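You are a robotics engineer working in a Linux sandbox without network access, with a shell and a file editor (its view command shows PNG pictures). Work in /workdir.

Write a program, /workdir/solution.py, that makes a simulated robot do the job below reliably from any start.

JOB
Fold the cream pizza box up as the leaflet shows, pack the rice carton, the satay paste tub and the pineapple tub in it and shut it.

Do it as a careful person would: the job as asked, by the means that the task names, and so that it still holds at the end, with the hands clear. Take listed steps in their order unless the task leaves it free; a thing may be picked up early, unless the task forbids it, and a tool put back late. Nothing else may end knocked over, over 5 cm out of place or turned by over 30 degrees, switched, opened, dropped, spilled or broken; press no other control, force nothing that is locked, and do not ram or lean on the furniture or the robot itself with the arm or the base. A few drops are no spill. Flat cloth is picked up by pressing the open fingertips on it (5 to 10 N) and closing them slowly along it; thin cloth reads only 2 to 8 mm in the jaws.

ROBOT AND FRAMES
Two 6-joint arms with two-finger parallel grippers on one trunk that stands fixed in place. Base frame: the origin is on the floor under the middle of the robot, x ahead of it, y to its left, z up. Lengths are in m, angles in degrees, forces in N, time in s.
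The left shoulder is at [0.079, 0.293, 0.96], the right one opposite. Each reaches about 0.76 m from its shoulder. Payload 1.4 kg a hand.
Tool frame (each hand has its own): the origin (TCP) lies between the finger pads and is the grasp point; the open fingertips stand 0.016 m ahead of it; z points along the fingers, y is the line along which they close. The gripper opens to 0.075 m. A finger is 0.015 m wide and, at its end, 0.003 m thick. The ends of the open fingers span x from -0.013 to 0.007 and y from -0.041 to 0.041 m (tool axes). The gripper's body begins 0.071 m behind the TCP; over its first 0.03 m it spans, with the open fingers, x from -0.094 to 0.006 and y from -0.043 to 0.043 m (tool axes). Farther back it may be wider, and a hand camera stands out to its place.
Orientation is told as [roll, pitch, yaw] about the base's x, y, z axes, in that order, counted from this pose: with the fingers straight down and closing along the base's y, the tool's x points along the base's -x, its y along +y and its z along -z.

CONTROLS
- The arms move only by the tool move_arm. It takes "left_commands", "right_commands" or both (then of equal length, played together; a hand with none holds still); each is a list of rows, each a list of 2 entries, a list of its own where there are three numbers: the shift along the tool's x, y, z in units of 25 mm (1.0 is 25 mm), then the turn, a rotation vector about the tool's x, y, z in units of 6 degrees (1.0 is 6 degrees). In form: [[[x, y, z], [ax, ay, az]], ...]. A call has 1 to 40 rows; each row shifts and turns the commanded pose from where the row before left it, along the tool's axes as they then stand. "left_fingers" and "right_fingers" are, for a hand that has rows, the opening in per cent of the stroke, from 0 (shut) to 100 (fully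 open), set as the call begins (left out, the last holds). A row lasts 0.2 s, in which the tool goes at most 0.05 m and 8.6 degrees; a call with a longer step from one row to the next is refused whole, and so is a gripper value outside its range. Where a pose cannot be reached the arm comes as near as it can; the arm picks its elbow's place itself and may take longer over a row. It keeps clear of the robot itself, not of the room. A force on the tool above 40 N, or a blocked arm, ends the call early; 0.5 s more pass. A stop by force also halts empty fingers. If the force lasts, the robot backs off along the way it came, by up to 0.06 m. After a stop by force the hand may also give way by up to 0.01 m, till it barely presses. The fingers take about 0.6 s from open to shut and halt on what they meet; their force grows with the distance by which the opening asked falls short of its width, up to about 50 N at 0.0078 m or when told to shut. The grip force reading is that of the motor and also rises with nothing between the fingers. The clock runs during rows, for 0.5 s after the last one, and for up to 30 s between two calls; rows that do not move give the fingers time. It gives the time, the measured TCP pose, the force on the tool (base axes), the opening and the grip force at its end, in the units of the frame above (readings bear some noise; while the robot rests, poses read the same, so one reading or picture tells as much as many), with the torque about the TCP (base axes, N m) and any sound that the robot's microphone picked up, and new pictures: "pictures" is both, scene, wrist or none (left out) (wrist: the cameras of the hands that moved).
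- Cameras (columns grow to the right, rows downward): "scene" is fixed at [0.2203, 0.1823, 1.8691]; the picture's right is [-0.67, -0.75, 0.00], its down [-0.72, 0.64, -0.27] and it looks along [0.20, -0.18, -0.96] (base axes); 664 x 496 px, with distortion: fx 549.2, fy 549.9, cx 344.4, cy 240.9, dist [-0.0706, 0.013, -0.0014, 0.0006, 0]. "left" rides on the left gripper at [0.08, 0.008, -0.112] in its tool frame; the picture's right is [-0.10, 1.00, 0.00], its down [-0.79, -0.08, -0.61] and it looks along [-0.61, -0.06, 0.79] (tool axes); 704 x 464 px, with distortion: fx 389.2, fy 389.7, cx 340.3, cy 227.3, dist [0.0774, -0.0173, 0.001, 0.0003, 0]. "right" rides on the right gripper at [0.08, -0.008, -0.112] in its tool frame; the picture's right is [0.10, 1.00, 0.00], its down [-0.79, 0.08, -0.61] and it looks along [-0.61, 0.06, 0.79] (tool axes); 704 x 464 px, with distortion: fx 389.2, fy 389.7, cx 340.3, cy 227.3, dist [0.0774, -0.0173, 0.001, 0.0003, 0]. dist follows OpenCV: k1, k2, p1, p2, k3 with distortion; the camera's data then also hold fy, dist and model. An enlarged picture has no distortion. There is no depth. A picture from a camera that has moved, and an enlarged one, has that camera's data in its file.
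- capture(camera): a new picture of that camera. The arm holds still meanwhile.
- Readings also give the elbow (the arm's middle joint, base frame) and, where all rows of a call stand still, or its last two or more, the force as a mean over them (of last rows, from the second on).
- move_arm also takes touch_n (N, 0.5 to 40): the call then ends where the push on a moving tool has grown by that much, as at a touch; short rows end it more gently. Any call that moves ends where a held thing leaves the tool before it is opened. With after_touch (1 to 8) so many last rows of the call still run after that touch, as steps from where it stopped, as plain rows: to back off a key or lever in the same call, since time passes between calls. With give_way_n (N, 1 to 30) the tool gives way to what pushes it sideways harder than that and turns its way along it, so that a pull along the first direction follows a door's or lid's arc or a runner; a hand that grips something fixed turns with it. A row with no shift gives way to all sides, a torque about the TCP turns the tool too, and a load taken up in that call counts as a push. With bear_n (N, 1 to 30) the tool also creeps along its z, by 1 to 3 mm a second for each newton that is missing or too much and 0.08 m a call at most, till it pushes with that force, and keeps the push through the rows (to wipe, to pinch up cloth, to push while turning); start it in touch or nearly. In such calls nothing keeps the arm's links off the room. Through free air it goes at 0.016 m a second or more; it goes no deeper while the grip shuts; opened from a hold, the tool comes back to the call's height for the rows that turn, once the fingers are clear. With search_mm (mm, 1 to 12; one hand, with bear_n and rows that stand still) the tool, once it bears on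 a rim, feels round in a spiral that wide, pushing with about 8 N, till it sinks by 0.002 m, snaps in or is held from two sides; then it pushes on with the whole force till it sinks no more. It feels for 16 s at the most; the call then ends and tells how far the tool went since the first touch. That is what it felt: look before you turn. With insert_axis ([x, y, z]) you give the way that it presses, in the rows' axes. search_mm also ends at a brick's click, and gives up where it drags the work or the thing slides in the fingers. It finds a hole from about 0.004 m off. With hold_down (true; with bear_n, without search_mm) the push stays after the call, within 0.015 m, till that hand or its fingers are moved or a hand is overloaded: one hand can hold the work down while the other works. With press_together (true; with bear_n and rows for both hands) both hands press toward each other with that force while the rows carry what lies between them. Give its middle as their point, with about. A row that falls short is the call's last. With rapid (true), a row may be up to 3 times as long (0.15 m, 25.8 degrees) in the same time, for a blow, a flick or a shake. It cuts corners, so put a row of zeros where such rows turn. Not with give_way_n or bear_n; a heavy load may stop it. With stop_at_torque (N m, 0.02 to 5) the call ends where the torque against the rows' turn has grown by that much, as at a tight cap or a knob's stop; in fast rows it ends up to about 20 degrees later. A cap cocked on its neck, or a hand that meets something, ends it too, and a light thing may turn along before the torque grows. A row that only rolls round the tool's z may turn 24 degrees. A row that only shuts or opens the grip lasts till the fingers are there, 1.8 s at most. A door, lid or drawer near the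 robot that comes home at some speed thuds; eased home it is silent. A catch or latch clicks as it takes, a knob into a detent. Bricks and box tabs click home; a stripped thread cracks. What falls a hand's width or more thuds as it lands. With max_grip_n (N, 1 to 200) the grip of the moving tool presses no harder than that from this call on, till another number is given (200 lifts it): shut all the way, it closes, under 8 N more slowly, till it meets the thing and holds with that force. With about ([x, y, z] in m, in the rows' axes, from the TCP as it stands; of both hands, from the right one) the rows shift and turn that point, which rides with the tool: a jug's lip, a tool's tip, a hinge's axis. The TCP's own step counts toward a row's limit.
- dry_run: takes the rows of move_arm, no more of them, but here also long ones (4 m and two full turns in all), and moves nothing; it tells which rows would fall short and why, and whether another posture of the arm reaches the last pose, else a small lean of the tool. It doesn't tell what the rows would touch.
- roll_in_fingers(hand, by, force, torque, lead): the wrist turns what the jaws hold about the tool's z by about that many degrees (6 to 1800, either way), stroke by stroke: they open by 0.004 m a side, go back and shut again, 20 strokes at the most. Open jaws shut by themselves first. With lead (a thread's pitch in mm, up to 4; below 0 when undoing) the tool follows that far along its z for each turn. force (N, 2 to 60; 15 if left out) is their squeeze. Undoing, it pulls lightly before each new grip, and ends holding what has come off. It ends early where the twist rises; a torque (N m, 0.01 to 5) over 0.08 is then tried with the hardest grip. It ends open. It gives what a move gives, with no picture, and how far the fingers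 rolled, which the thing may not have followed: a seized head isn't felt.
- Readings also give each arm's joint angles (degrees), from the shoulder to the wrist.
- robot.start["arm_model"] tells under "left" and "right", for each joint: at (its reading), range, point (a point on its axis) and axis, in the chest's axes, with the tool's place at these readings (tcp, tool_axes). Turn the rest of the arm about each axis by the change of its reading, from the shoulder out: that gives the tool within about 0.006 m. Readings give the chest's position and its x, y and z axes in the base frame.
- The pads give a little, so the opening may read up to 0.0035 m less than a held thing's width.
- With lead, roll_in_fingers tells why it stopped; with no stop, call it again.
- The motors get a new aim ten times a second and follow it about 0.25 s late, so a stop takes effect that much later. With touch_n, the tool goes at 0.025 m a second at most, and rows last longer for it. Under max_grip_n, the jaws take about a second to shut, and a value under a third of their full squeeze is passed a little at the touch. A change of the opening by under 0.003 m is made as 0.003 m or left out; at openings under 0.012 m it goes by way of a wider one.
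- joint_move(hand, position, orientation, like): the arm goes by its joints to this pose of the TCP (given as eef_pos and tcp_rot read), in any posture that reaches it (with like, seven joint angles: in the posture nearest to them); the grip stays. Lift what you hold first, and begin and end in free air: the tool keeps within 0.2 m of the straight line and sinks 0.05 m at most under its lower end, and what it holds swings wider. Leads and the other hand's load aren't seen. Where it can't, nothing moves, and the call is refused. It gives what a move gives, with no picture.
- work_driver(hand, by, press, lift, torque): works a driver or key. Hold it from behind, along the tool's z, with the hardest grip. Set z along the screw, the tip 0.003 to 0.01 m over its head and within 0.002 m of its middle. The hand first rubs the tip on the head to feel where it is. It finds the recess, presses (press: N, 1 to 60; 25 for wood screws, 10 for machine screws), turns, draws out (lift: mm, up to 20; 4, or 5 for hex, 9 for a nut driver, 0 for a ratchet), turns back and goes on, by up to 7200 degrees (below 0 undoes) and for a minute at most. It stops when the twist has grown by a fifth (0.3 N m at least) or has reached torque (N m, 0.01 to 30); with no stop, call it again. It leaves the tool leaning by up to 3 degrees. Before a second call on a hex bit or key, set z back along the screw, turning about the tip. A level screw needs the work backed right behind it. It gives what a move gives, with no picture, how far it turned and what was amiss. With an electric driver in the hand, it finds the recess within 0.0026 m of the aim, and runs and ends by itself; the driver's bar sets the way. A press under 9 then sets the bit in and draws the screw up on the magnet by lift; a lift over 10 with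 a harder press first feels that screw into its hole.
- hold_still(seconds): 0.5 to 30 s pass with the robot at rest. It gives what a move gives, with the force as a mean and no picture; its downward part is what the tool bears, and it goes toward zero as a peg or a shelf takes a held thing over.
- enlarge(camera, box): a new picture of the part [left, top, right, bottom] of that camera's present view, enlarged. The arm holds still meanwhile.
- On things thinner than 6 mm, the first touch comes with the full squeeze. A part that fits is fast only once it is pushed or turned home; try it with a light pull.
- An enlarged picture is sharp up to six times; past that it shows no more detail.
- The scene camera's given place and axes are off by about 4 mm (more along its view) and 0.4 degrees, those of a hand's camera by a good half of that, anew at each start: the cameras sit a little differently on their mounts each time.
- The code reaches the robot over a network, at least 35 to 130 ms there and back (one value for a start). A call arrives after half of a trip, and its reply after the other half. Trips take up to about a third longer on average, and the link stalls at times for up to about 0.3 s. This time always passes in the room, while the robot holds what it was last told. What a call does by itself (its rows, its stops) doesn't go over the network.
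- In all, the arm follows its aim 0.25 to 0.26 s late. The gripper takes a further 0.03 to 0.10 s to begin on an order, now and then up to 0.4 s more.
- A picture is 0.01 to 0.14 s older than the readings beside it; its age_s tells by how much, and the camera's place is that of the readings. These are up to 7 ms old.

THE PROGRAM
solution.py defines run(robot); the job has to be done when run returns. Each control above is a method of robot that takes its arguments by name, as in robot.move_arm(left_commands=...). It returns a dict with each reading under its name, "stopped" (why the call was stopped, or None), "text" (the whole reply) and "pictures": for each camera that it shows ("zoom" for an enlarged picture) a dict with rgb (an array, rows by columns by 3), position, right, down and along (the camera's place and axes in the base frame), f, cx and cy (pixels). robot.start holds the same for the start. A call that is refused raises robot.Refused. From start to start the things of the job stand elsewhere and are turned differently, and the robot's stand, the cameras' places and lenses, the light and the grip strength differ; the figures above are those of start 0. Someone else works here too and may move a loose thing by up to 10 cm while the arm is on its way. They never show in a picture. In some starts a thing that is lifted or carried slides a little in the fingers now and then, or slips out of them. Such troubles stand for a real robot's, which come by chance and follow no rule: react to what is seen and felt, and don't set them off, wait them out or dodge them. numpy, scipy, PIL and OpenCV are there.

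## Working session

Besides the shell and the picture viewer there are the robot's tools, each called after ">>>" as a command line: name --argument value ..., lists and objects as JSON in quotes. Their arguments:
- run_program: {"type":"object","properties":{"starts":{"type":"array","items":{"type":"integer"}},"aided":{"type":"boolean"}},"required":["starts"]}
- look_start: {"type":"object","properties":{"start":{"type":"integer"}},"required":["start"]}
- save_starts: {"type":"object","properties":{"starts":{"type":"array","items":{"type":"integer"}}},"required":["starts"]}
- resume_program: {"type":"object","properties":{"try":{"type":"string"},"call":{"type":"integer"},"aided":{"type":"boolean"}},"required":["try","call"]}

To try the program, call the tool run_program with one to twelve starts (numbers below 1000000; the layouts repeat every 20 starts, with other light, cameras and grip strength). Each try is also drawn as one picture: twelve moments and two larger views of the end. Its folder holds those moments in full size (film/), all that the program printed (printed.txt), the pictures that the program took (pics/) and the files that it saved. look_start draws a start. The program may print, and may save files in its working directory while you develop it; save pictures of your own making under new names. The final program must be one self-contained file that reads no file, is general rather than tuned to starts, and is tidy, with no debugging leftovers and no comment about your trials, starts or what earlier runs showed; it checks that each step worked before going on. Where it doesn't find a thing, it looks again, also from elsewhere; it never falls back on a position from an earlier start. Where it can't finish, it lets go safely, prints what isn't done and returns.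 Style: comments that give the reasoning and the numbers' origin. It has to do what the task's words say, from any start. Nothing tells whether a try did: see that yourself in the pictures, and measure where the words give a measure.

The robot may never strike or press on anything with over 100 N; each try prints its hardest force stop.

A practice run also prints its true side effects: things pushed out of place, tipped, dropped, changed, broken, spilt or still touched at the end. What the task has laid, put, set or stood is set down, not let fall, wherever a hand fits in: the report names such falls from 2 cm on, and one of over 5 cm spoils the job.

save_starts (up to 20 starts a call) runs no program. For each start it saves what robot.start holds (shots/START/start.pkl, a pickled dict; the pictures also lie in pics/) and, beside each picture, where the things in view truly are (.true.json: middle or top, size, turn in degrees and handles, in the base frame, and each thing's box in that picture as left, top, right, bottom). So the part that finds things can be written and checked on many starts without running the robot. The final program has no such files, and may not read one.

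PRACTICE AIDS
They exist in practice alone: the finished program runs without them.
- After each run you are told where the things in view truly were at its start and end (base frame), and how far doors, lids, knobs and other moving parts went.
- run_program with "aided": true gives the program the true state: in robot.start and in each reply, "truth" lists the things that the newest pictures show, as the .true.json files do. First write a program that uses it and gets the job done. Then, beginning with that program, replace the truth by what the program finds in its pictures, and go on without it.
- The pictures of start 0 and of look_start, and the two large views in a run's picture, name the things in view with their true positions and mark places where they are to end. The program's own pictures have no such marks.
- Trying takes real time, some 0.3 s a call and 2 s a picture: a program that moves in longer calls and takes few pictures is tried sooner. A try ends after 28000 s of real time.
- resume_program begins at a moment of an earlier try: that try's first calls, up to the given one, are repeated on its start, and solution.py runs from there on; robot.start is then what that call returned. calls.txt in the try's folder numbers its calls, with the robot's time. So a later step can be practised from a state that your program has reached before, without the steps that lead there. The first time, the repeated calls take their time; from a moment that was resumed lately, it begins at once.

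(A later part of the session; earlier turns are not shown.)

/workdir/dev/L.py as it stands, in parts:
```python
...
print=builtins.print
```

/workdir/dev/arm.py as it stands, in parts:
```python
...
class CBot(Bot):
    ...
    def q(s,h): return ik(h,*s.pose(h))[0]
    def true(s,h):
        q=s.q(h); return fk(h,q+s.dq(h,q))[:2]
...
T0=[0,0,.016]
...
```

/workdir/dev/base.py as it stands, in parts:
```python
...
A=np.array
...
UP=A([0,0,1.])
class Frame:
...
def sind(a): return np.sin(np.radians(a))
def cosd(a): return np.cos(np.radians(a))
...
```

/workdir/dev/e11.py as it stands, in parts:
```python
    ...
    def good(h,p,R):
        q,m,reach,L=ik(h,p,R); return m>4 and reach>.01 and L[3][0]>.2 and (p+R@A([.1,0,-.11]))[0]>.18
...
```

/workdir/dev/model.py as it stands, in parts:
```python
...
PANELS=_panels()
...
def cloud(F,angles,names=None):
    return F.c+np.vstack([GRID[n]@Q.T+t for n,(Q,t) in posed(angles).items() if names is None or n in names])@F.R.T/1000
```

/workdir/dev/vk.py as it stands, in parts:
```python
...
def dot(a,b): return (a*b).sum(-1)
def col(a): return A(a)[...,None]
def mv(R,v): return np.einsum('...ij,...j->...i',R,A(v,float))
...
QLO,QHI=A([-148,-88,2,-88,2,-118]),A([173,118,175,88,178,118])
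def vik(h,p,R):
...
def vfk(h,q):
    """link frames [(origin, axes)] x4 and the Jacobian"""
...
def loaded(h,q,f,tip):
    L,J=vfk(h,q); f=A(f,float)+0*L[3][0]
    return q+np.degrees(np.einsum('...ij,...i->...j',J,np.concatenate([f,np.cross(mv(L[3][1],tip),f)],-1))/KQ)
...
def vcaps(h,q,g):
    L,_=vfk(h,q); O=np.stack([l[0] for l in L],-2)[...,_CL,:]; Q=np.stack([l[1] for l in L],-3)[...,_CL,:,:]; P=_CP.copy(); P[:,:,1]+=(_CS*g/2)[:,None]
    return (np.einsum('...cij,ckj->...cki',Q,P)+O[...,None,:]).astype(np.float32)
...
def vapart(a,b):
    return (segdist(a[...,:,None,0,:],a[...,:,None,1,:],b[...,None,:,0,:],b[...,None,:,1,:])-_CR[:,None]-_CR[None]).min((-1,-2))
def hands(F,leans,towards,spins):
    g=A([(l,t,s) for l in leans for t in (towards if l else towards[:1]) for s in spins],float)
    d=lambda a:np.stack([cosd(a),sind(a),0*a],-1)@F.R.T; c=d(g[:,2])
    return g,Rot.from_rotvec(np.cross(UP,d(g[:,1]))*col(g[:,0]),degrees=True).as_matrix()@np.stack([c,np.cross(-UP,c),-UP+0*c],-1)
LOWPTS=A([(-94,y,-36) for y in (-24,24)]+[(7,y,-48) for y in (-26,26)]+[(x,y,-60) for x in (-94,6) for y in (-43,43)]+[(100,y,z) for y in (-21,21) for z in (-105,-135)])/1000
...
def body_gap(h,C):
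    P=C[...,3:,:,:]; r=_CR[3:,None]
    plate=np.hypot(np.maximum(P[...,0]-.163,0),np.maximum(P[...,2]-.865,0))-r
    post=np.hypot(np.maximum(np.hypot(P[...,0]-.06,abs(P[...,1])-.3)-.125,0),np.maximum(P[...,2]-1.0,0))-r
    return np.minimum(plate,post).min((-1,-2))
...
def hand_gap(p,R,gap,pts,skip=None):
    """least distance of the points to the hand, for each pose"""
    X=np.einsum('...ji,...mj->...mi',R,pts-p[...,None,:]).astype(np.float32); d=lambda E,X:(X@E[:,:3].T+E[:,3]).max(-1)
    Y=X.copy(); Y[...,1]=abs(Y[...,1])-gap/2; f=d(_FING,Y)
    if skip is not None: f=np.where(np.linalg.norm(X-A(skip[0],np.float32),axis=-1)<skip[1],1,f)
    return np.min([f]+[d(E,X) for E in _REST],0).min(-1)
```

View /workdir/v/leaf.png

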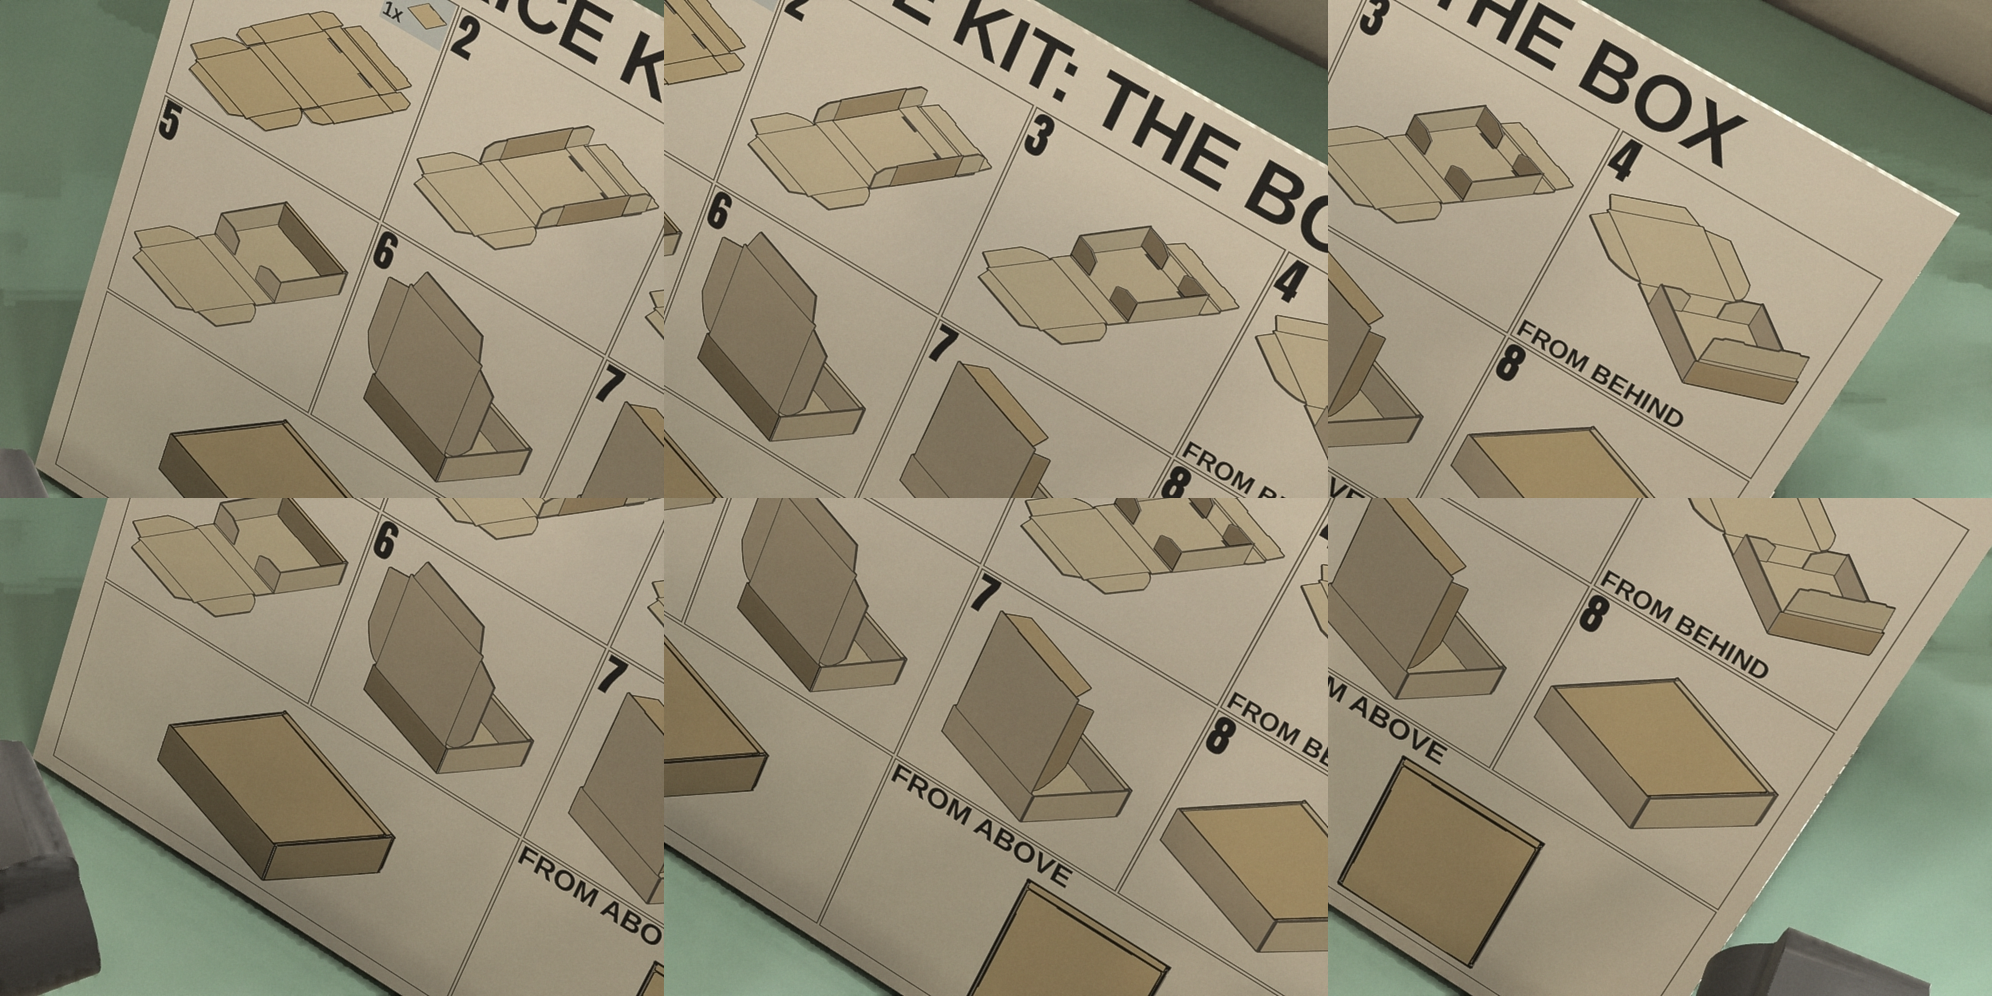

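View /workdir/v/top.png

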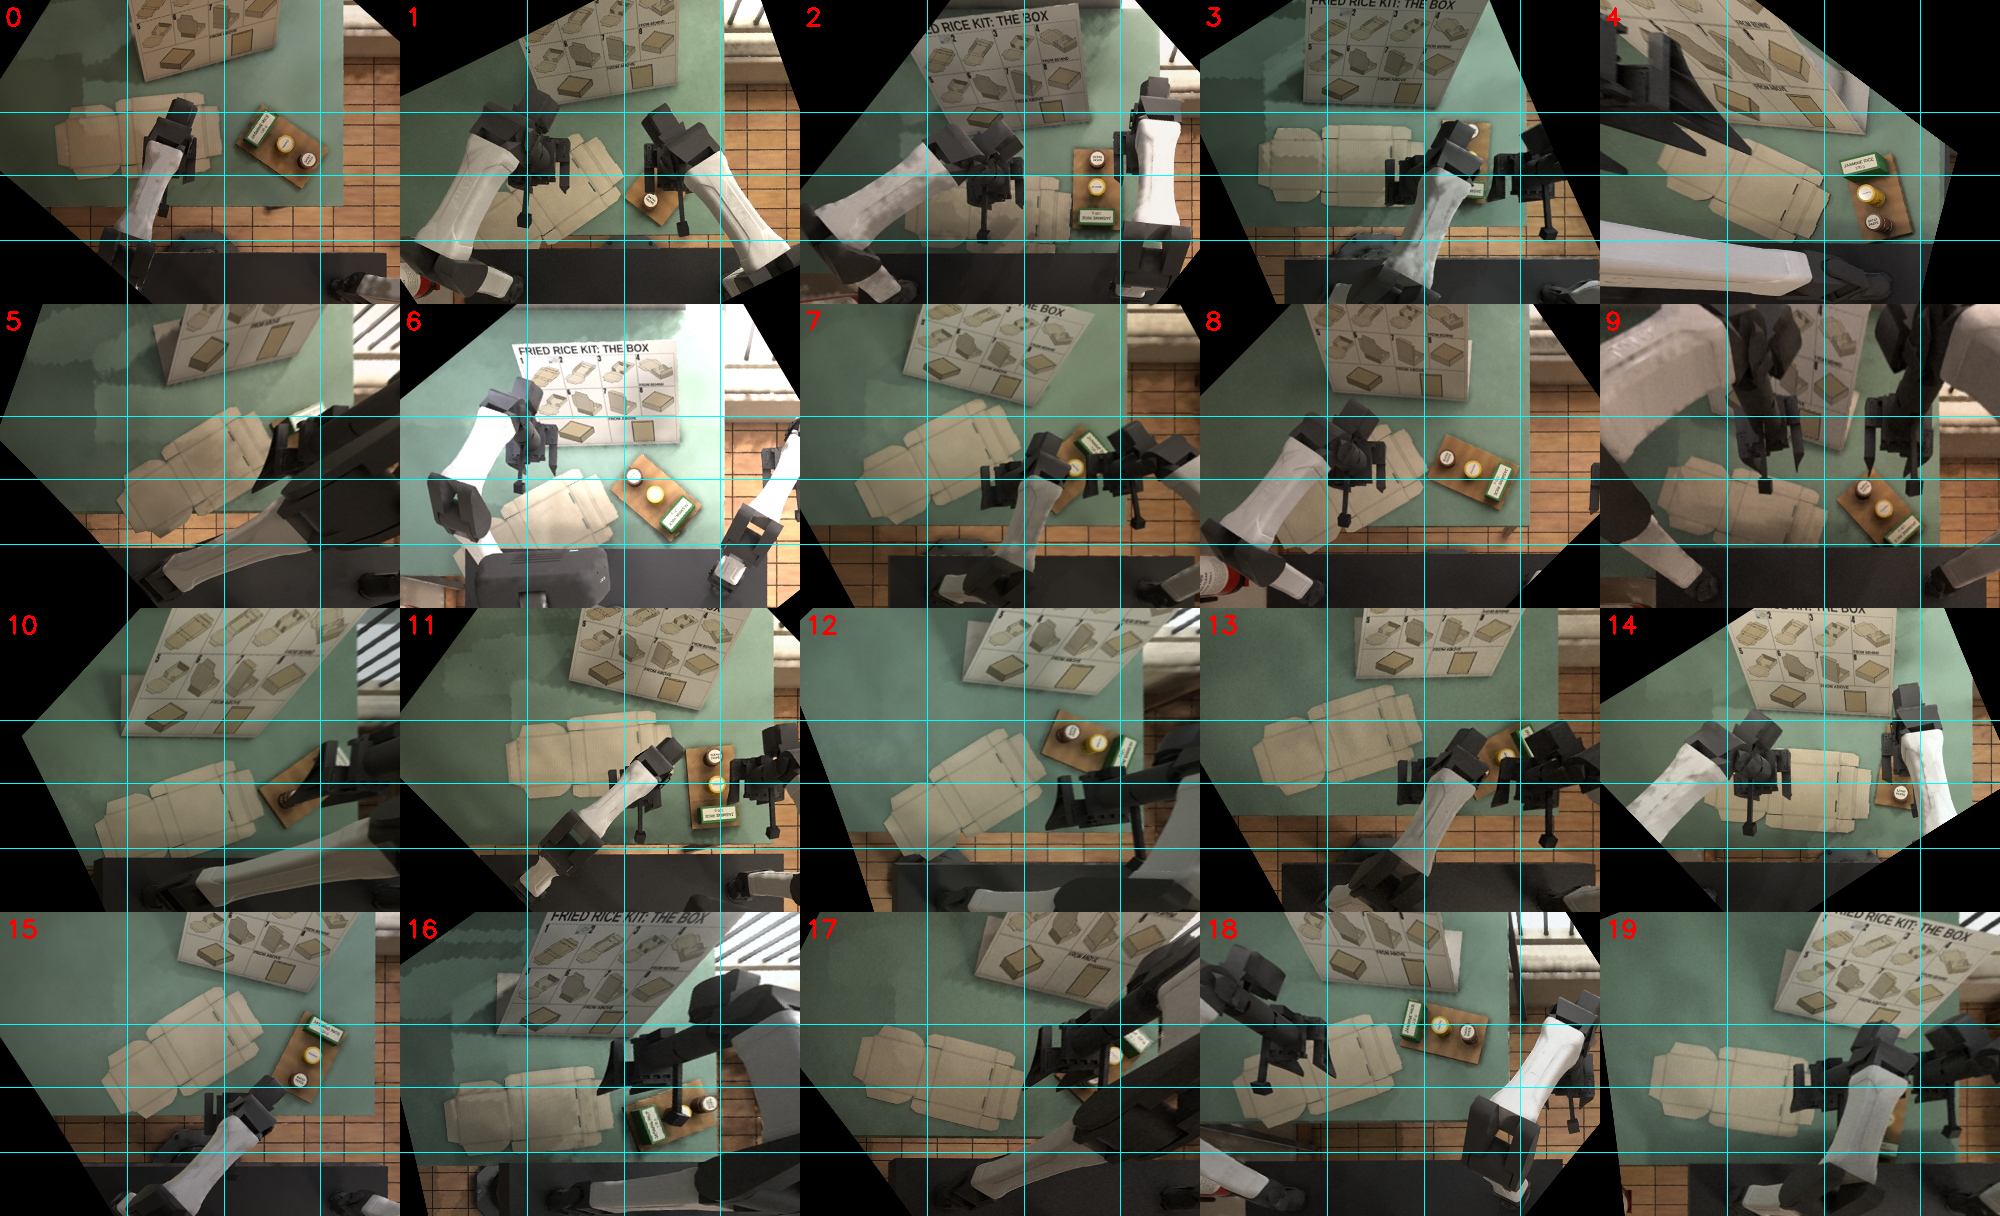

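```bash
cd /workdir; cat dev/mk dev/lg dev/L.py dev/chk.py dev/pnp.py dev/mont.py; dev/lg 034 | cut -c1-200 | tail -60; python3 - <<'E'
import json,glob
t=json.load(open(glob.glob('shots/14/pics/*scene*.true.json')[0]))
for x in (t['things'] if isinstance(t,dict) else t): print(json.dumps(x)[:420])
E
```

```text
#!/bin/bash
cd /workdir; cat dev/base.py dev/kin.py dev/vk.py dev/model.py dev/pnp.py dev/arm.py dev/$1.py > solution.py; python3 -m py_compile solution.py
#!/bin/bash
d=$(ls -d /workdir/runs/* | tail -1); [ -n "$1" ] && d=$(ls -d /workdir/runs/$1* | head -1); cut -c1-200 $d/log.txt; tail -5 $d/printed.txt | cut -c1-300
for _f in ('base','kin','vk','model','pnp','caps','chk'): exec(open(f'/workdir/dev/{_f}.py').read())
print=builtins.print
# offline checker + renderer
from scipy.spatial import ConvexHull
CAPS=[(0,0,[-35,-35,-250],[-15,7,-35],35),(0,0,[0,-9,9],[-5,11,7],39),(1,0,[-5,21,-54],[-15,-9,-24],28),(1,0,[-72,0,-1],[8,0,-2],33),(2,0,[0,0,0],[0,0,60],30),
 (3,0,[-91,-46,-83],[-91,46,-83],3),(3,0,[-44,-44,-96],[-44,44,-96],3),(3,0,[-4,-45,-77],[-4,45,-77],3),(3,0,[-91,-46,-83],[-4,-45,-77],3),(3,0,[-91,46,-83],[-4,45,-77],3),(3,0,[-21,0,-134],[79,0,-118],6),(3,0,[86,0,-110],[97,0,-124],12)]
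for s in (-1,1): CAPS+=[(3,s,[8,2*s,18],[-3,16*s,-48],2),(3,s,[-3,4*s,14],[-88,11*s,-48],2),(3,s,[13,29*s,-43],[-96,24*s,-53],2),(3,s,[0,3*s,14],[-96,24*s,-53],2),(3,s,[5,3*s,14],[10,27*s,-45],2)]
_CL=A([c[0] for c in CAPS]); _CS=A([c[1] for c in CAPS]); _CP=A([[c[2],c[3]] for c in CAPS])/1000.; _CR=A([c[4] for c in CAPS])/1000.
def caps(h,p,R,g=0):
    Lk=links(h,p,R); O=A([l[0] for l in Lk])[_CL]; Q=A([l[1] for l in Lk])[_CL]; P=_CP.copy(); P[:,:,1]+=(_CS*g/2)[:,None]
    return np.einsum('cij,ckj->cki',Q,P)+O[:,None]
def apart(l,r):
    a=caps('left',*l); b=caps('right',*r)
    d=segdist(a[:,None,0],a[:,None,1],b[None,:,0],b[None,:,1])-_CR[:,None]-_CR[None]
    k=np.unravel_index(d.argmin(),d.shape); return round(d.min()*1000),(int(k[0]),int(k[1]))
def _cyl(a,b,r,n=10):
    a,b=A(a,float),A(b,float); z=unit(b-a); x=unit(np.cross(z,[.3,.5,.8])); y=np.cross(z,x); c=[r*(np.cos(t)*x+np.sin(t)*y) for t in np.arange(n)*2*np.pi/n]
    return A([e+k for e in (a,b) for k in c])
def solids(h,p,R,g=0):
    out=[]; T=lambda v:p+A(v)@R.T/1000
    for s in (-1,1):
        y=lambda v:s*(g*500+v)
        out.append(T([(6,y(0),16),(-6,y(0),16),(6,y(3),16),(-6,y(3),16),(7,y(0),-50),(7,y(25),-50),(-94,y(0),-35),(-94,y(0),-52),(-94,y(22),-36),(-94,y(25),-52)]))
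    out.append(T([(x,y,z) for x in (-94,6) for y in (-43,43) for z in (-55,-101)]))
    out.append(T(_cyl((-44,0,-101),(-44,0,-190),30)))
    out.append(T([(x,y,z) for x in (70,100) for y in (-21,21) for z in (-105,-135)])); out.append(T(_cyl((-21,0,-134),(79,0,-122),8)))
    c=caps(h,p,R,g); q,_,_,(S,E,J4,W)=ik(h,p,R)
    out+=[_cyl(*c[3],.033),_cyl(J4,W,.028),_cyl(E,J4,.033),_cyl(S,E,.035)]
    return out
def low(h,p,R,g=0): return round((min(s[:,2].min() for s in solids(h,p,R,g)[2:8])-.74)*1000)
def check(h,p,R,g=0):
    q,m,reach,_=ik(h,p,R); return f'{h[0]} q {q.round(0)} m {m:.0f} reach {reach*1000:.0f} low {low(h,p,R,g)}'
def box_solids(F,angles):
    out=[]
    for n,(Q,t) in posed(angles).items():
        v=A([(x,y,z) for x,y in PANELS[n][3] for z in (0,TH)])@Q.T+t; out.append(F.c+v@F.R.T/1000)
    return out
def render(groups,look,az,el,size=500,span=.5):
    d=A([cosd(el)*cosd(az),cosd(el)*sind(az),sind(el)]); rt=unit(np.cross(UP,d)); up=np.cross(d,rt); sc=size/span
    im=np.full((size,size,3),235,np.uint8); zb=np.full((size,size),-9.); yy,xx=np.mgrid[:size,:size]
    for col,ss in groups:
        for v in ss:
            H=ConvexHull(v,qhull_options='QJ'); P=np.c_[(v-look)@rt*sc+size/2,-(v-look)@up*sc+size/2,(v-look)@d]
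            for tri,eq in zip(H.simplices,H.equations):
                if eq[:3]@d<=1e-3: continue
                a=P[tri]; x0,y0=np.clip(np.floor(a[:,:2].min(0)).astype(int),0,size); x1,y1=np.clip(np.ceil(a[:,:2].max(0)).astype(int)+1,0,size)
                M=np.c_[a[:,:2],np.ones(3)]
                if x1<=x0 or y1<=y0 or abs(np.linalg.det(M))<1e-3: continue
                w=np.stack([xx[y0:y1,x0:x1],yy[y0:y1,x0:x1],np.ones((y1-y0,x1-x0))],-1)@np.linalg.inv(M); z=w@a[:,2]; m=(w.min(-1)>=-1e-6)&(z>zb[y0:y1,x0:x1])
                zb[y0:y1,x0:x1][m]=z[m]; im[y0:y1,x0:x1][m]=np.clip(A(col)*(.55+.3*eq[:3]@d+.25*eq[:3]@unit([.3,.2,1])),0,255)
    e=(abs(cv2.Laplacian(zb,cv2.CV_64F))>.004); im[e]//=2
    return im
def scene(F,angles,l=None,r=None,views=((180,35),(-90,20),(180,89)),**kw):
    G=[((120,190,235),box_solids(F,angles))]
    if l: G.append(((220,150,120),solids('left',*l)))
    if r: G.append(((130,200,130),solids('right',*r)))
    return np.hstack([render(G,F.c+[0,0,.06],a+F.yaw,e,**kw) for a,e in views])
from scipy.optimize import least_squares
from scipy.ndimage import map_coordinates
def cam_of(pic): return A(pic['position'],float),Rot.from_matrix(A([pic['right'],pic['down'],pic['along']]).T).as_matrix()
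def proj(pic,cam,P):
    c=dict(pic); c['position']=cam[0]; c['right'],c['down'],c['along']=cam[1].T
    return project(c,P)
def redness(pic):
    im=cv2.GaussianBlur(pic['rgb'].astype(np.float32),(0,0),0.8)+2
    return np.log(im[...,0]/im[...,1]),im
OUT=outline()
def fit_flat(pic,F,cam,verbose=None):
    rg,im=redness(pic); H,W=rg.shape
    g=(rg<-0.03)&(rg>-0.32)&(im[...,1]>40)&(np.log(im[...,2]/im[...,1])<-0.04)
    tab=np.median(rg[g]); card=tab+0.245
    e=im[...,0]-np.exp(tab)*im[...,1]
    bright=np.median(im[...,1][abs(rg-card)<0.05])
    _,q,nn=OUT; P=lambda q,z:F.c+np.c_[q,z*np.ones(len(q))]@F.R.T/1000
    face=np.einsum('ij,ij->i',np.c_[nn,0*nn[:,0]]@F.R.T,cam[0]-P(q,0))>0
    X=P(q,np.where(face,1.2,TH)); X2=P(q+np.c_[-nn[:,1],nn[:,0]],np.where(face,1.2,TH)); Xo=P(q+nn,np.where(face,1.2,TH))
    piv=F.c
    def move(x): Q=Rot.from_rotvec(x[:3]).as_matrix(); return cam[0]+x[3:],Q@cam[1]
    x=np.zeros(6)
    for rng,sc in ((60,15),(40,8),(25,4),(12,2),(6,1),(4,.6),(4,.5)):
        c=move(x); u=proj(pic,c,X); t=proj(pic,c,X2)-u; n=np.c_[t[:,1],-t[:,0]]; n/=np.linalg.norm(n,axis=1)[:,None]; n*=np.sign(np.einsum('ij,ij->i',n,proj(pic,c,Xo)-u))[:,None]
        D=(X-c[0])@c[1]; ok=(D[:,2]>0.03)&(np.hypot(D[:,0],D[:,1])<1.3*D[:,2])&(u[:,0]>4)&(u[:,0]<W-5)&(u[:,1]>4)&(u[:,1]<H-5)
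        s=np.arange(-rng-5,rng+5.1,.5); pts=u[ok,None]+n[ok,None]*s[None,:,None]; co=[pts[...,1],pts[...,0]]
        R_=map_coordinates(rg,co,order=1,cval=9); E=map_coordinates(e,co,order=1); G=map_coordinates(im[...,1],co,order=1)
        k=8; good=(abs(R_[:,:-2*k]-card)<0.09)&(abs(R_[:,2*k:]-tab)<0.09)&(G[:,:-2*k]>0.45*bright)&(G[:,2*k:]>0.15*bright)
        gr=(E[:,k-2:-k-2]-E[:,k+2:-k+2])*good; sm=s[k:-k]
        j=np.argmax(gr*np.exp(-(sm/rng)**2),1); ii=np.arange(len(j)); hit=gr[ii,j]>0.03*bright
        w=np.clip(E[:,k-2:-k-2]-E[:,k+2:-k+2],0,None)**2*(abs(sm[None]-sm[j][:,None])<=1.6); d=(w*sm).sum(1)/(w.sum(1)+1e-9)
        idx=np.where(ok)[0][hit]; m=u[idx]+n[idx]*d[hit,None]
        if len(idx)<20: return None
        f=lambda x:np.r_[np.einsum('ij,ij->i',proj(pic,move(x),X[idx])-m,n[idx]),sc*x[:3]/0.05,sc*x[3:]/0.01]
        r=least_squares(f,x,loss='cauchy',f_scale=sc,x_scale=0.01); x=r.x
    res=r.fun[:-6]; cov=np.linalg.inv(r.jac.T@r.jac)*0.5**2
    if verbose:
        v=pic['rgb'][...,::-1].copy()
        for a in proj(pic,move(x),X)[ok]: cv2.circle(v,tuple(int(z) for z in a),1,(255,0,0),-1)
        for a,z in zip(m,res): cv2.circle(v,tuple(int(z) for z in a),1,(0,255,0) if abs(z)<1 else (0,0,255),-1)
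        cv2.imwrite(verbose,v)
    return move(x),(abs(res)<1).sum(),len(res),np.median(abs(res)),np.sqrt(np.diag(cov)),(idx,res,m,n[idx],X[idx])
def true_frame(things):
    T={t['name'].replace('cream pizza box ',''):t for t in things}; S=[];D=[]
    C={'cream pizza box':(0,0),'left side':(-104,0),'right side':(104,0),'front wall':(0,-109),'back wall':(0,109),'lid':(0,213),'lid flap':(0,313),'inner wall':(0,-160.7),'wall top':(0,-135),'left back ear':(-104,108.8),'right back ear':(104,108.8),'left front ear':(-104,-111.8),'right front ear':(104,-111.8)}
    for k,v in C.items():
        if k in T: S.append(v); D.append(T[k]['centre'][:2])
    S=A(S)/1000;D=A(D); s=S-S.mean(0); d=D-D.mean(0); a=np.arctan2((s[:,0]*d[:,1]-s[:,1]*d[:,0]).sum(),(s*d).sum())
    return Frame(D.mean(0)-rv(UP,np.degrees(a))[:2,:2]@S.mean(0),np.degrees(a))
import sys,cv2,numpy as np,glob,os
# mont.py DIR cols width names...
d=sys.argv[1]; d=sorted(glob.glob('/workdir/runs/*'))[-1] if d=='last' else (glob.glob(f'/workdir/runs/{d}*')[0] if not os.path.isdir(d) else d)
cols=int(sys.argv[2]); w=int(sys.argv[3]); ims=[]
for n in sys.argv[4:]:
    for f in sorted(glob.glob(f'{d}/{n}.png'),key=os.path.getmtime):
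        im=cv2.imread(f); g=im.mean(); 
        if g<90: im=(255*(im/255.)**(np.log(.37)/np.log(g/255))).astype(np.uint8)
        im=cv2.resize(im,(w,int(w*0.7)),interpolation=cv2.INTER_AREA); cv2.putText(im,os.path.basename(f)[:-4],(4,16),0,0.55,(0,0,255),2); ims.append(im)
while len(ims)%cols: ims.append(ims[0]*0)
cv2.imwrite('/workdir/v/g.png',np.vstack([np.hstack(ims[k:k+cols]) for k in range(0,len(ims),cols)]))
2 2 r t 41.8 tip- [118.4 -72.7  12.8] tip+ [117.9 -28.7  73.5] z [ 0.01  0.81 -0.59] F [ 3.3 -1.6 -7.9] gap 0.075 grip 0.3
  ## 42 side+=26.9 fear+=35.9 box [2.  2.3 1. ] -2.0 0
3 1 r t 43.7 tip- [115.2 -72.5  23.6] tip+ [115.5 -29.3  84.9] z [ 0.    0.82 -0.58] F [ 5.6 -2.8 -8.3] gap 0.075 grip 0.2
  ## 44 side+=46.3 fear+=28.6 box [2.  2.3 1. ] -2.0 0
  ## rel side+=19.9 fear+=19.8 box [2.  2.3 1. ] -2.0 0
0 2 r t 49.2 tip- [129.9 -34.9  17.8] tip+ [129.9 -34.9  17.8] z [ 0.01  0.7  -0.71] F [1.8 0.1 0. ] gap 0.0 grip 35.9
  ## 49 side+=20.4 fear+=19.8 box [1.9 3.3 1. ] -2.0 0
1 2 r t 51.8 tip- [119.9 -34.   21. ] tip+ [119.9 -34.   21. ] z [-0.01  0.71 -0.71] F [-1.1 -0.3 -0.7] gap 0.0 grip 36.7
  ## 52 side+=20.4 fear+=19.8 box [1.9 3.3 1. ] -2.0 0
2 1 r t 53.5 tip- [114.1 -34.   26.8] tip+ [114.1 -34.   26.8] z [ 0.    0.71 -0.71] F [ 2.1 -0.8 -0.9] gap 0.0 grip 36.7
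  ## 54 side+=20.4 fear+=19.8 box [1.9 3.3 1. ] -2.0 0
3 0 r t 54.3 tip- [105.7 -34.   31. ] tip+ [105.7 -34.   31. ] z [-0.01  0.7  -0.71] F [ 2.9  0.9 -0.5] gap 0.0 grip 36.4
  ## 54 side+=20.4 fear+=19.8 box [1.9 3.3 1. ] -2.0 0
4 0 r t 55.2 tip- [ 96.  -34.6  36.8] tip+ [ 96.  -34.6  36.8] z [-0.01  0.71 -0.71] F [ 3.7  1.7 -1. ] gap 0.0 grip 36.9
  ## 55 side+=20.4 fear+=19.8 box [1.9 3.3 1. ] -2.0 0
5 0 r t 56.0 tip- [ 94.1 -33.5  35.7] tip+ [ 94.1 -33.5  35.7] z [ 0.    0.71 -0.71] F [ 0.3 -0.6 -0.2] gap 0.0 grip 36.2
  ## 56 side+=20.4 fear+=19.8 box [1.9 3.3 1. ] -2.0 0
  ## rel85_0 side+=14.4 fear+=19.8 box [1.9 3.3 1. ] -2.0 0
0 2 r t 60.8 tip- [131.  -34.8  15.9] tip+ [131.  -34.8  15.9] z [ 0.01  0.71 -0.71] F [ 2.2  0.6 -1.7] gap 0.0 grip 36.9
  ## 61 side+=26.2 fear+=19.8 box [2.  2.3 1. ] -2.0 0
1 2 r t 63.5 tip- [118.7 -33.5  22.1] tip+ [118.7 -33.5  22.1] z [-0.01  0.71 -0.71] F [-2.9 -1.   0.2] gap 0.0 grip 36.7
  ## 64 side+=19.8 fear+=19.8 box [2.  2.3 1. ] -2.0 0
2 0 r t 64.4 tip- [114.7 -34.2  24.8] tip+ [114.7 -34.2  24.8] z [-0.01  0.71 -0.71] F [1.9 0.8 0.2] gap 0.0 grip 36.7
  ## 64 side+=19.8 fear+=19.8 box [2.  2.3 1. ] -2.0 0
3 0 r t 65.2 tip- [105.8 -33.2  31.9] tip+ [105.8 -33.2  31.9] z [ 0.    0.71 -0.7 ] F [ 4.5  0.9 -0.5] gap 0.0 grip 36.7
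  ## 65 side+=19.8 fear+=19.8 box [2.  2.3 1. ] -2.0 0
4 0 r t 66.1 tip- [ 95.8 -34.5  35.6] tip+ [ 95.8 -34.5  35.6] z [-0.    0.71 -0.7 ] F [ 2.1 -0.3  0.8] gap 0.0 grip 36.9
  ## 66 side+=19.8 fear+=19.8 box [2.  2.3 1. ] -2.0 0
5 0 r t 67.0 tip- [ 94.2 -34.2  34.5] tip+ [ 94.2 -34.2  34.5] z [ 0.    0.7  -0.71] F [ 0.8 -0.3  0.1] gap 0.0 grip 36.5
  ## 67 side+=19.8 fear+=19.8 box [2.  2.3 1. ] -2.0 0
0 0 r t 67.0 tip- [ 94.2 -34.2  34.5] tip+ [ 94.2 -34.2  34.5] z [ 0.    0.7  -0.71] F [ 0.8 -0.3  0.1] gap 0.0 grip 36.5
  ## 67 side+=19.8 fear+=19.7 box [2.  2.3 1. ] -2.0 0
  ## rel85_60 side+=14.5 fear+=19.7 box [2.  2.3 1. ] -2.0 0
0 2 r t 132.6 tip- [131.  -35.4  18. ] tip+ [131.  -35.4  18. ] z [ 0.01  0.71 -0.71] F [ 4.  -0.2 -0.5] gap 0.0 grip 36.8
  ## 133 side+=20.5 fear+=19.7 box [2.  2.3 1. ] -2.0 0
1 2 r t 135.1 tip- [123.2 -33.4  26.1] tip+ [123.2 -33.4  26.1] z [ 0.    0.71 -0.7 ] F [1.  0.5 0. ] gap 0.0 grip 36.4
  ## 135 side+=19.4 fear+=19.7 box [2.  2.3 1. ] -2.0 0
2 1 r t 136.8 tip- [113.8 -35.   25.2] tip+ [113.8 -35.   25.2] z [-0.01  0.71 -0.71] F [ 0.4  0.6 -0.1] gap 0.0 grip 37.3
  ## 137 side+=19.4 fear+=19.7 box [2.  2.3 1. ] -2.0 0
3 0 r t 137.7 tip- [107.6 -34.3  32.7] tip+ [107.6 -34.3  32.7] z [ 0.01  0.71 -0.71] F [ 3.   0.9 -1.4] gap 0.0 grip 37.0
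  ## 138 side+=19.4 fear+=19.7 box [2.  2.3 1. ] -2.0 0
4 0 r t 138.5 tip- [ 96.8 -34.2  35. ] tip+ [ 96.8 -34.2  35. ] z [ 0.    0.71 -0.71] F [ 2.6  0.5 -0.2] gap 0.0 grip 36.1
  ## 138 side+=19.4 fear+=19.7 box [2.  2.3 1. ] -2.0 0
5 0 r t 139.4 tip- [ 86.7 -35.   37.1] tip+ [ 86.7 -35.   37.1] z [-0.    0.71 -0.7 ] F [ 1.6  0.2 -0.9] gap 0.0 grip 36.4
  ## 139 side+=19.4 fear+=19.7 box [2.  2.3 1. ] -2.0 0
6 0 r t 140.3 tip- [ 80.3 -35.   37.2] tip+ [ 80.3 -35.   37.2] z [ 0.    0.71 -0.71] F [ 2.9  1.3 -1.2] gap 0.0 grip 36.5
  ## 140 side+=19.4 fear+=19.7 box [2.  2.3 1. ] -2.0 0
7 0 r t 141.1 tip- [ 70.3 -33.7  35. ] tip+ [ 70.3 -33.7  35. ] z [-0.    0.71 -0.71] F [ 0.   0.  -1.3] gap 0.0 grip 37.0
  ## 141 side+=19.4 fear+=19.7 box [2.  2.3 1. ] -2.0 0
8 0 r t 142.0 tip- [ 65.9 -33.8  32.4] tip+ [ 65.9 -33.8  32.4] z [-0.    0.71 -0.71] F [ 0.9 -0.5  0.8] gap 0.0 grip 37.3
  ## 142 side+=19.4 fear+=19.7 box [2.  2.3 1. ] -2.0 0
9 0 r t 142.8 tip- [ 59.3 -35.   25. ] tip+ [ 59.3 -35.   25. ] z [ 0.    0.71 -0.71] F [ 0.5 -0.4  0.3] gap 0.0 grip 36.8
  ## 143 side+=19.4 fear+=19.7 box [2.  2.3 1. ] -2.0 0
10 0 r t 143.7 tip- [ 53.4 -33.3  21.1] tip+ [ 53.4 -33.3  21.1] z [-0.    0.71 -0.7 ] F [ 0.5  1.2 -1.2] gap 0.0 grip 36.9
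  ## 144 side+=19.4 fear+=19.7 box [2.  2.3 1. ] -2.0 0
11 1 r t 145.6 tip- [ 50.  -33.3  12.6] tip+ [ 50.  -33.3  12.6] z [ 0.    0.71 -0.71] F [-2.5 -1.2  0.9] gap 0.0 grip 36.4
  ## 146 side+=19.4 fear+=19.7 box [2.  2.3 1. ] -2.0 0
12 0 r t 146.7 tip- [ 49.1 -34.1  10. ] tip+ [ 49.1 -34.1  10. ] z [-0.    0.71 -0.71] F [-2.6 -0.4  0.6] gap 0.0 grip 36.8
  ## 147 side+=19.4 fear+=19.7 box [2.  2.3 1. ] -2.0 0
  ## rel170_0 side+=14.5 fear+=19.7 box [2.  2.3 1. ] -2.0 0
{"name": "cream pizza box", "centre": [0.385, 0.036, 0.742], "size": [0.163, 0.173, 0.003], "yaw": -4.0, "tilt": 0, "foot_top_z": [0.74, 0.743], "box": [211, 227, 360, 363]}
{"name": "rice carton", "centre": [0.541, -0.269, 0.764], "size": [0.11, 0.05, 0.03], "yaw": -99.0, "tilt": 0, "foot_top_z": [0.749, 0.779]}
{"name": "cream pizza box inside", "top": [0.385, 0.038, 0.743], "size": [0.136, 0.136], "yaw": -4.0}
{"name": "satay paste tub", "centre": [0.37, -0.243, 0.765], "size": [0.052, 0.052, 0.033], "yaw": -99.0, "tilt": 0, "foot_top_z": [0.749, 0.782], "box": [416, 371, 454, 409]}
{"name": "pineapple tub", "centre": [0.454, -0.256, 0.765], "size": [0.052, 0.052, 0.033], "yaw": -99.0, "tilt": 0, "foot_top_z": [0.749, 0.782]}
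{"name": "cream pizza box left side", "centre": [0.281, 0.043, 0.742], "moves": "turns", "axis": [0.07, 1.0, 0.0], "pivot": [0.303, 0.041, 0.742], "now": -0.0, "shut_open": [90.0, 0.0], "box": [194, 299, 295, 386]}
{"name": "cream pizza box left back ear", "centre": [0.288, 0.151, 0.742], "handles": [[0.299, 0.17, 0.742]], "moves": "turns", "axis": [1.0, -0.07, 0.0], "pivot": [0.286, 0.126, 0.742], "now": -0.0, "shut_open": [90.0, 0.0], "box": [174, 282, 211, 319]}
{"name": "rice kit board", "centre": [0.454, -0.256, 0.744], "size": [0.15, 0.25, 0.009], "yaw": -99.0, "tilt": 0, "foot_top_z": [0.74, 0.749], "box": [378, 263, 485, 432]}
{"name": "cream pizza box back wall", "centre": [0.392, 0.145, 0.742], "moves": "turns", "axis": [1.0, -0.07, 0.0], "pivot": [0.39, 0.122, 0.742], "now": -0.0, "shut_open": [90.0, 0.0], "box": [190, 228, 258, 297]}
{"name": "cream pizza box inner wall", "centre": [0.374, -0.124, 0.742], "handles": [[0.373, -0.138, 0.741]], "moves": "turns", "axis": [-1.0, 0.07, 0.0], "pivot": [0.376, -0.102, 0.742], "now": 0.0, "shut_open": [90.0, 0.0], "box": [325, 301, 406, 397]}
{"name": "cream pizza box wall top", "centre": [0.376, -0.099, 0.742], "moves": "turns", "axis": [-1.0, 0.07, 0.0], "pivot": [0.376, -0.095, 0.742], "now": 0.0, "shut_open": [90.0, 0.0], "box": [321, 299, 385, 382]}
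{"name": "cream pizza box left front ear", "centre": [0.274, -0.069, 0.742], "handles": [[0.281, -0.091, 0.742]], "moves": "turns", "axis": [-1.0, 0.07, 0.0], "pivot": [0.275, -0.04, 0.742], "now": -0.0, "shut_open": [90.0, 0.0], "box": [278, 363, 324, 402]}
{"name": "cream pizza box front wall", "centre": [0.377, -0.073, 0.742], "moves": "turns", "axis": [-1.0, 0.07, 0.0], "pivot": [0.379, -0.051, 0.742], "now": -0.0, "shut_open": [90.0, 0.0], "box": [296, 281, 384, 382]}
{"name": "cream pizza box right side", "centre": [0.489, 0.029, 0.742], "moves": "turns", "axis": [-0.07, -1.0, 0.0], "pivot": [0.466, 0.03, 0.742], "now": -0.0, "shut_open": [90.0, 0.0], "box": [283, 202, 374, 279]}
{"name": "cream pizza box left lid wing", "centre": [0.305, 0.258, 0.741], "handles": [[0.294, 0.269, 0.741]], "moves": "turns", "axis": [0.07, 1.0, 0.0], "pivot": [0.322, 0.254, 0.741], "now": 0.0, "shut_open": [90.0, 0.0], "box": [113, 225, 188, 283]}
{"name": "cream pizza box right back ear", "centre": [0.496, 0.137, 0.742], "handles": [[0.493, 0.157, 0.742]], "moves": "turns", "axis": [1.0, -0.07, 0.0], "pivot": [0.495, 0.112, 0.742], "now": -0.0, "shut_open": [90.0, 0.0], "box": [272, 192, 292, 203]}
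```

```bash
cd /workdir; cat > dev/plan.py <<'E'
def pads(d,tilts,leans,azs=(0,)):
    """orientations in which a finger's pad faces along the level direction d"""
    g=A([(t,l,a,c) for t in tilts for l in leans for a in azs for c in (-1,1)],float)
    D=col(cosd(g[:,2]))*d+col(sind(g[:,2]))*np.cross(UP,d)
    z0=D*col(sind(g[:,0]))-UP*col(cosd(g[:,0])); x0=col(g[:,3])*np.cross(UP,D); c,s=col(cosd(g[:,1])),col(sind(g[:,1]))
    z,x=z0*c-x0*s,x0*c+z0*s; y=np.cross(z,x)
    return g,np.stack([x,y,z],-1),-np.sign(dot(y,D))
class Option:
    """K ways to lead a tool point through M points"""
    def __init__(s,h,R,tip,P,f,gap,cost,clouds,label=None,skip=.014,margin=5,room=.002):
        K,M=len(R),P.shape[-2]; R=np.broadcast_to(R[:,None] if R.ndim==3 else R,(K,M,3,3)); tip=A(tip,float)
        tip=np.broadcast_to(tip[:,None] if tip.ndim==2 else tip,(K,M,3)); P=np.broadcast_to(P,(K,M,3)); f=np.broadcast_to(A(f,float),(K,M,3))
        p=P-mv(R,tip); q,m=vik(h,p,R); qc=loaded(h,q,f,tip); off=np.linalg.norm(vfk(h,qc)[0][3][0]-p,axis=-1).max(1)
        m=np.minimum(m,np.minimum(qc-QLO,QHI-qc).min(-1)+3).min(1); low=(p[...,2,None]+R[...,2,:]@LOWPTS.T).min((1,2))
        ok=(m>margin)&(low>.752)&(off<.105); s.why=f'{K} all, {(m>margin).sum()} reach, {ok.sum()} low/off'
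        cost=cost+np.clip(15-m,0,None)*.3+off*30; i=np.flatnonzero(ok); i=i[np.argsort(cost[i])]
        s.h,s.gap,s.clouds,s.skip,s.room=h,gap,clouds,skip,room; s.p,s.R,s.tip,s.f,s.q,s.qc,s.cost,s.m,s.off=(x[i] for x in (p,R,tip,f,q,qc,cost,m,off))
        s.label=None if label is None else label[i]; s.good=[]; s.next=0; s.fails=[0,0,0]
    def get(s,n):
        while len(s.good)<=n and s.next<len(s.cost):
            k=s.next; s.next+=1; C=vcaps(s.h,np.r_[s.q[k],s.qc[k]],s.gap)
            if body_gap(s.h,C).min()<0: s.fails[0]+=1; continue
            M=len(s.p[k]); gap=lambda j,c:hand_gap(s.p[k,j],s.R[k,j],s.gap,c,(s.tip[k,j],s.skip))
            if any(len(c) and gap(min(j,M-1),c)<s.room for j,c in enumerate(s.clouds)): s.fails[1]+=1; continue
            s.good.append((k,C))
        return s.good[n] if n<len(s.good) else None
    def way(s,k): return [(s.p[k,j],s.R[k,j],s.f[k,j],s.tip[k,j]) for j in range(s.p.shape[1])]
    def tell(s,k): return f'{s.h} {s.label[k] if s.label is not None else k} cost {s.cost[k]:.1f} m {s.m[k]:.0f} off {s.off[k]*1000:.0f}'
def pair(pairs,want=.012,nw=12,nh=60):
    best=None
    for W,H in pairs:
        for i in range(nw):
            w=W.get(i)
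            if w is None or best and H.get(0) and W.cost[w[0]]+H.cost[H.get(0)[0]]>best[0]: break
            for j in range(nh):
                o=H.get(j)
                if o is None or best and W.cost[w[0]]+H.cost[o[0]]>best[0]: break
                d=vapart(w[1][:,None],o[1][None]).min(); c=W.cost[w[0]]+H.cost[o[0]]+max(0,want-d)*1000
                if not best or c<best[0]: best=c,W,w[0],H,o[0],d
    if not best: raise SystemError('no plan '+' | '.join(f'{x.h} {x.why} {x.fails}' for p in pairs for x in p))
    c,W,w,H,o,d=best; print('PLAN',W.tell(w),'| hold',H.tell(o),'| apart',round(d*1000))
    return W,w,H,o
def holders(h,F,spots,N,cl,leans=(0,10,20,30,40)):
    g,R=hands(F,leans,range(0,360,30),range(0,360,20)); n=len(g); spots=A(spots,float)
    P=np.repeat(A([F.P(*s[:2],3) for s in spots]),n,0)[:,None]; lab=np.c_[np.repeat(spots[:,:2],n,0),np.tile(g,(len(spots),1))]
    cl=cl[cl[:,2]>.7445]
    return Option(h,np.tile(R,(len(spots),1,1)),T0,P,[0,0,-N],0,np.repeat(spots[:,2],n)+lab[:,2]*.02,[cl],lab,skip=0,room=.004)
def fam(n): return [n]+[k for c,P in PANELS.items() if P[0]==n for k in fam(c)]
def raised(F,st):
    c=cloud(F,st); return c[c[:,2]>.7445]
def side_path(s,a0,a1=172,y=-45,deep=13,r2=32):
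    """finger tip (x,z), force (x,z) and angle for overfolding a side"""
    out=[]
    for a in list(np.arange(a0,a1-5,12.))+[a1]:
        c,n=A([cosd(a),sind(a)]),A([-sind(a),cosd(a)]); edge=44.8*c-1.5*n+A([-deep*sind(14),-deep]); face=r2*c-2.5*n; w=np.clip((a-65)/25,0,1)
        P=edge*(1-w)+face*w+[81.5,1.5]; P[1]=max(P[1],2); f=7*n-np.interp(a,[20,80],[5,0])*c
        out.append((a,A([s*P[0],y,P[1]]),A([s*f[0],0,f[1]])))
    return out
def plan_side(F,st,s,a0):
    n='side'+'-+'[s>0]; pairs=[]
    for h,y in (('right',-45),('right',-20),('left',45),('left',20)):
        path=side_path(s,a0,y=y); g,R,sg=pads(-s*F.ex,(8,14,20),(0,10,20,30,40)); gap=.045
        tip=np.c_[np.where(g[:,1]>0,.005,0),sg*gap/2,0*sg+.015]; sts=[{**st,n:a} for a,_,_ in path]
        others=cloud(F,st,[k for k in PANELS if k not in fam(n)]); others=others[others[:,2]>.7445]
        W=Option(h,R,tip,A([F.P(*p) for _,p,_ in path]),A([F.R@f for _,_,f in path]),gap,abs(g[:,0]-14)*.1+g[:,1]*.02+abs(y)*.02,[others]*len(path),np.c_[g,0*sg+y]); W.angles=[a for a,_,_ in path]
        cl=np.vstack([others]+[cloud(F,x,fam(n)) for x in sts[4::2]+sts[-1:]])
        pairs.append((W,holders(OTHER[h],F,[(s*x,-np.sign(y)*v,v*.04+(15-x)*.04) for x in (15,-5) for v in (15,40,60)],22,cl)))
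    return pair(pairs)
E
cat > dev/L.py <<'E'
import glob,json,time
for _f in ('base','kin','vk','model','pnp','arm','plan','caps','chk'): exec(open(f'/workdir/dev/{_f}.py').read())
print=builtins.print
E
sed -i 's#dev/arm.py dev/\$1.py#dev/arm.py dev/plan.py dev/$1.py#' dev/mk
python3 - <<'E'
exec(open('/workdir/dev/L.py').read())
for c,yaw in (((.385,.036),-4),((.329,.077),18),((.36,.12),0),((.36,.22),0),((.36,.22),15),((.43,.1),0)):
    F=Frame(c,yaw); print(c,yaw)
    for s in (1,-1):
        t=time.time()
        try: plan_side(F,{},s,20)
        except SystemError as e: print(e)
        print('  ',round(time.time()-t,1))
E
```

```text
(0.385, 0.036) -4
PLAN right [ 14.  40.   0.   1. -45.] cost 3.4 m 20 off 58 | hold left [ 15.  15.  30.  60. 100.] cost 3.3 m 31 off 69 | apart -5
   6.5
PLAN right [ 20.  30.   0.  -1. -45.] cost 4.1 m 36 off 66 | hold left [-15.  15.  10.  60. 180.] cost 2.6 m 40 off 61 | apart 6
   12.0
(0.329, 0.077) 18
PLAN left [14. 40.  0. -1. 45.] cost 3.4 m 44 off 57 | hold right [ 15. -15.  10. 150. 120.] cost 3.6 m 26 off 93 | apart -4
   7.1
PLAN right [ 14.  40.   0.  -1. -45.] cost 4.2 m 31 off 85 | hold left [-15.  15.   0.   0. 160.] cost 1.8 m 55 off 40 | apart -5
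   3.1
(0.36, 0.12) 0
PLAN right [  8.  40.   0.   1. -45.] cost 4.2 m 18 off 64 | hold left [15. 15. 30. 60. 60.] cost 2.8 m 16 off 55 | apart -5
   8.2
PLAN left [ 8. 40.  0.  1. 45.] cost 5.3 m 13 off 78 | hold right [-15. -15.  20. 300. 180.] cost 4.0 m 16 off 102 | apart 14
   12.3
(0.36, 0.22) 0
no plan right 30 all, 0 reach, 0 low/off [0, 0, 0] | left 5292 all, 3411 reach, 2626 low/off [0, 0, 0] | right 30 all, 0 reach, 0 low/off [0, 0, 0] | left 5292 all, 3411 reach, 2626 low/off [0, 0, 0] | left 30 all, 19 reach, 19 low/off [0, 0, 0] | right 5292 all, 716 reach, 0 low/off [0, 0, 0] | left 30 all, 20 reach, 20 low/off [0, 0, 0] | right 5292 all, 716 reach, 0 low/off [0, 0, 0]
   0.1
PLAN right [ 20.  40.   0.  -1. -45.] cost 4.6 m 55 off 76 | hold left [-15.  15.  10.  60. 180.] cost 1.9 m 53 off 36 | apart 12
   4.0
(0.36, 0.22) 15
no plan right 30 all, 0 reach, 0 low/off [0, 0, 0] | left 5292 all, 3463 reach, 2667 low/off [0, 0, 0] | right 30 all, 0 reach, 0 low/off [0, 0, 0] | left 5292 all, 3463 reach, 2667 low/off [0, 0, 0] | left 30 all, 23 reach, 23 low/off [0, 0, 0] | right 5292 all, 633 reach, 0 low/off [0, 0, 0] | left 30 all, 21 reach, 21 low/off [0, 0, 0] | right 5292 all, 633 reach, 0 low/off [0, 0, 0]
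   0.1
PLAN right [ 20.  40.   0.  -1. -45.] cost 5.0 m 53 off 90 | hold left [-15.  15.  10.  60. 180.] cost 1.9 m 57 off 36 | apart 12
   5.0
(0.43, 0.1) 0
PLAN left [ 8. 40.  0. -1. 45.] cost 4.2 m 15 off 58 | hold right [ -5. -60.   0.   0. 120.] cost 6.1 m 17 off 97 | apart 13
   0.4
PLAN left [14. 40.  0.  1. 20.] cost 3.8 m 25 off 85 | hold right [-15. -40.  20. 270. 200.] cost 5.1 m 19 off 104 | apart 13
   10.0
```

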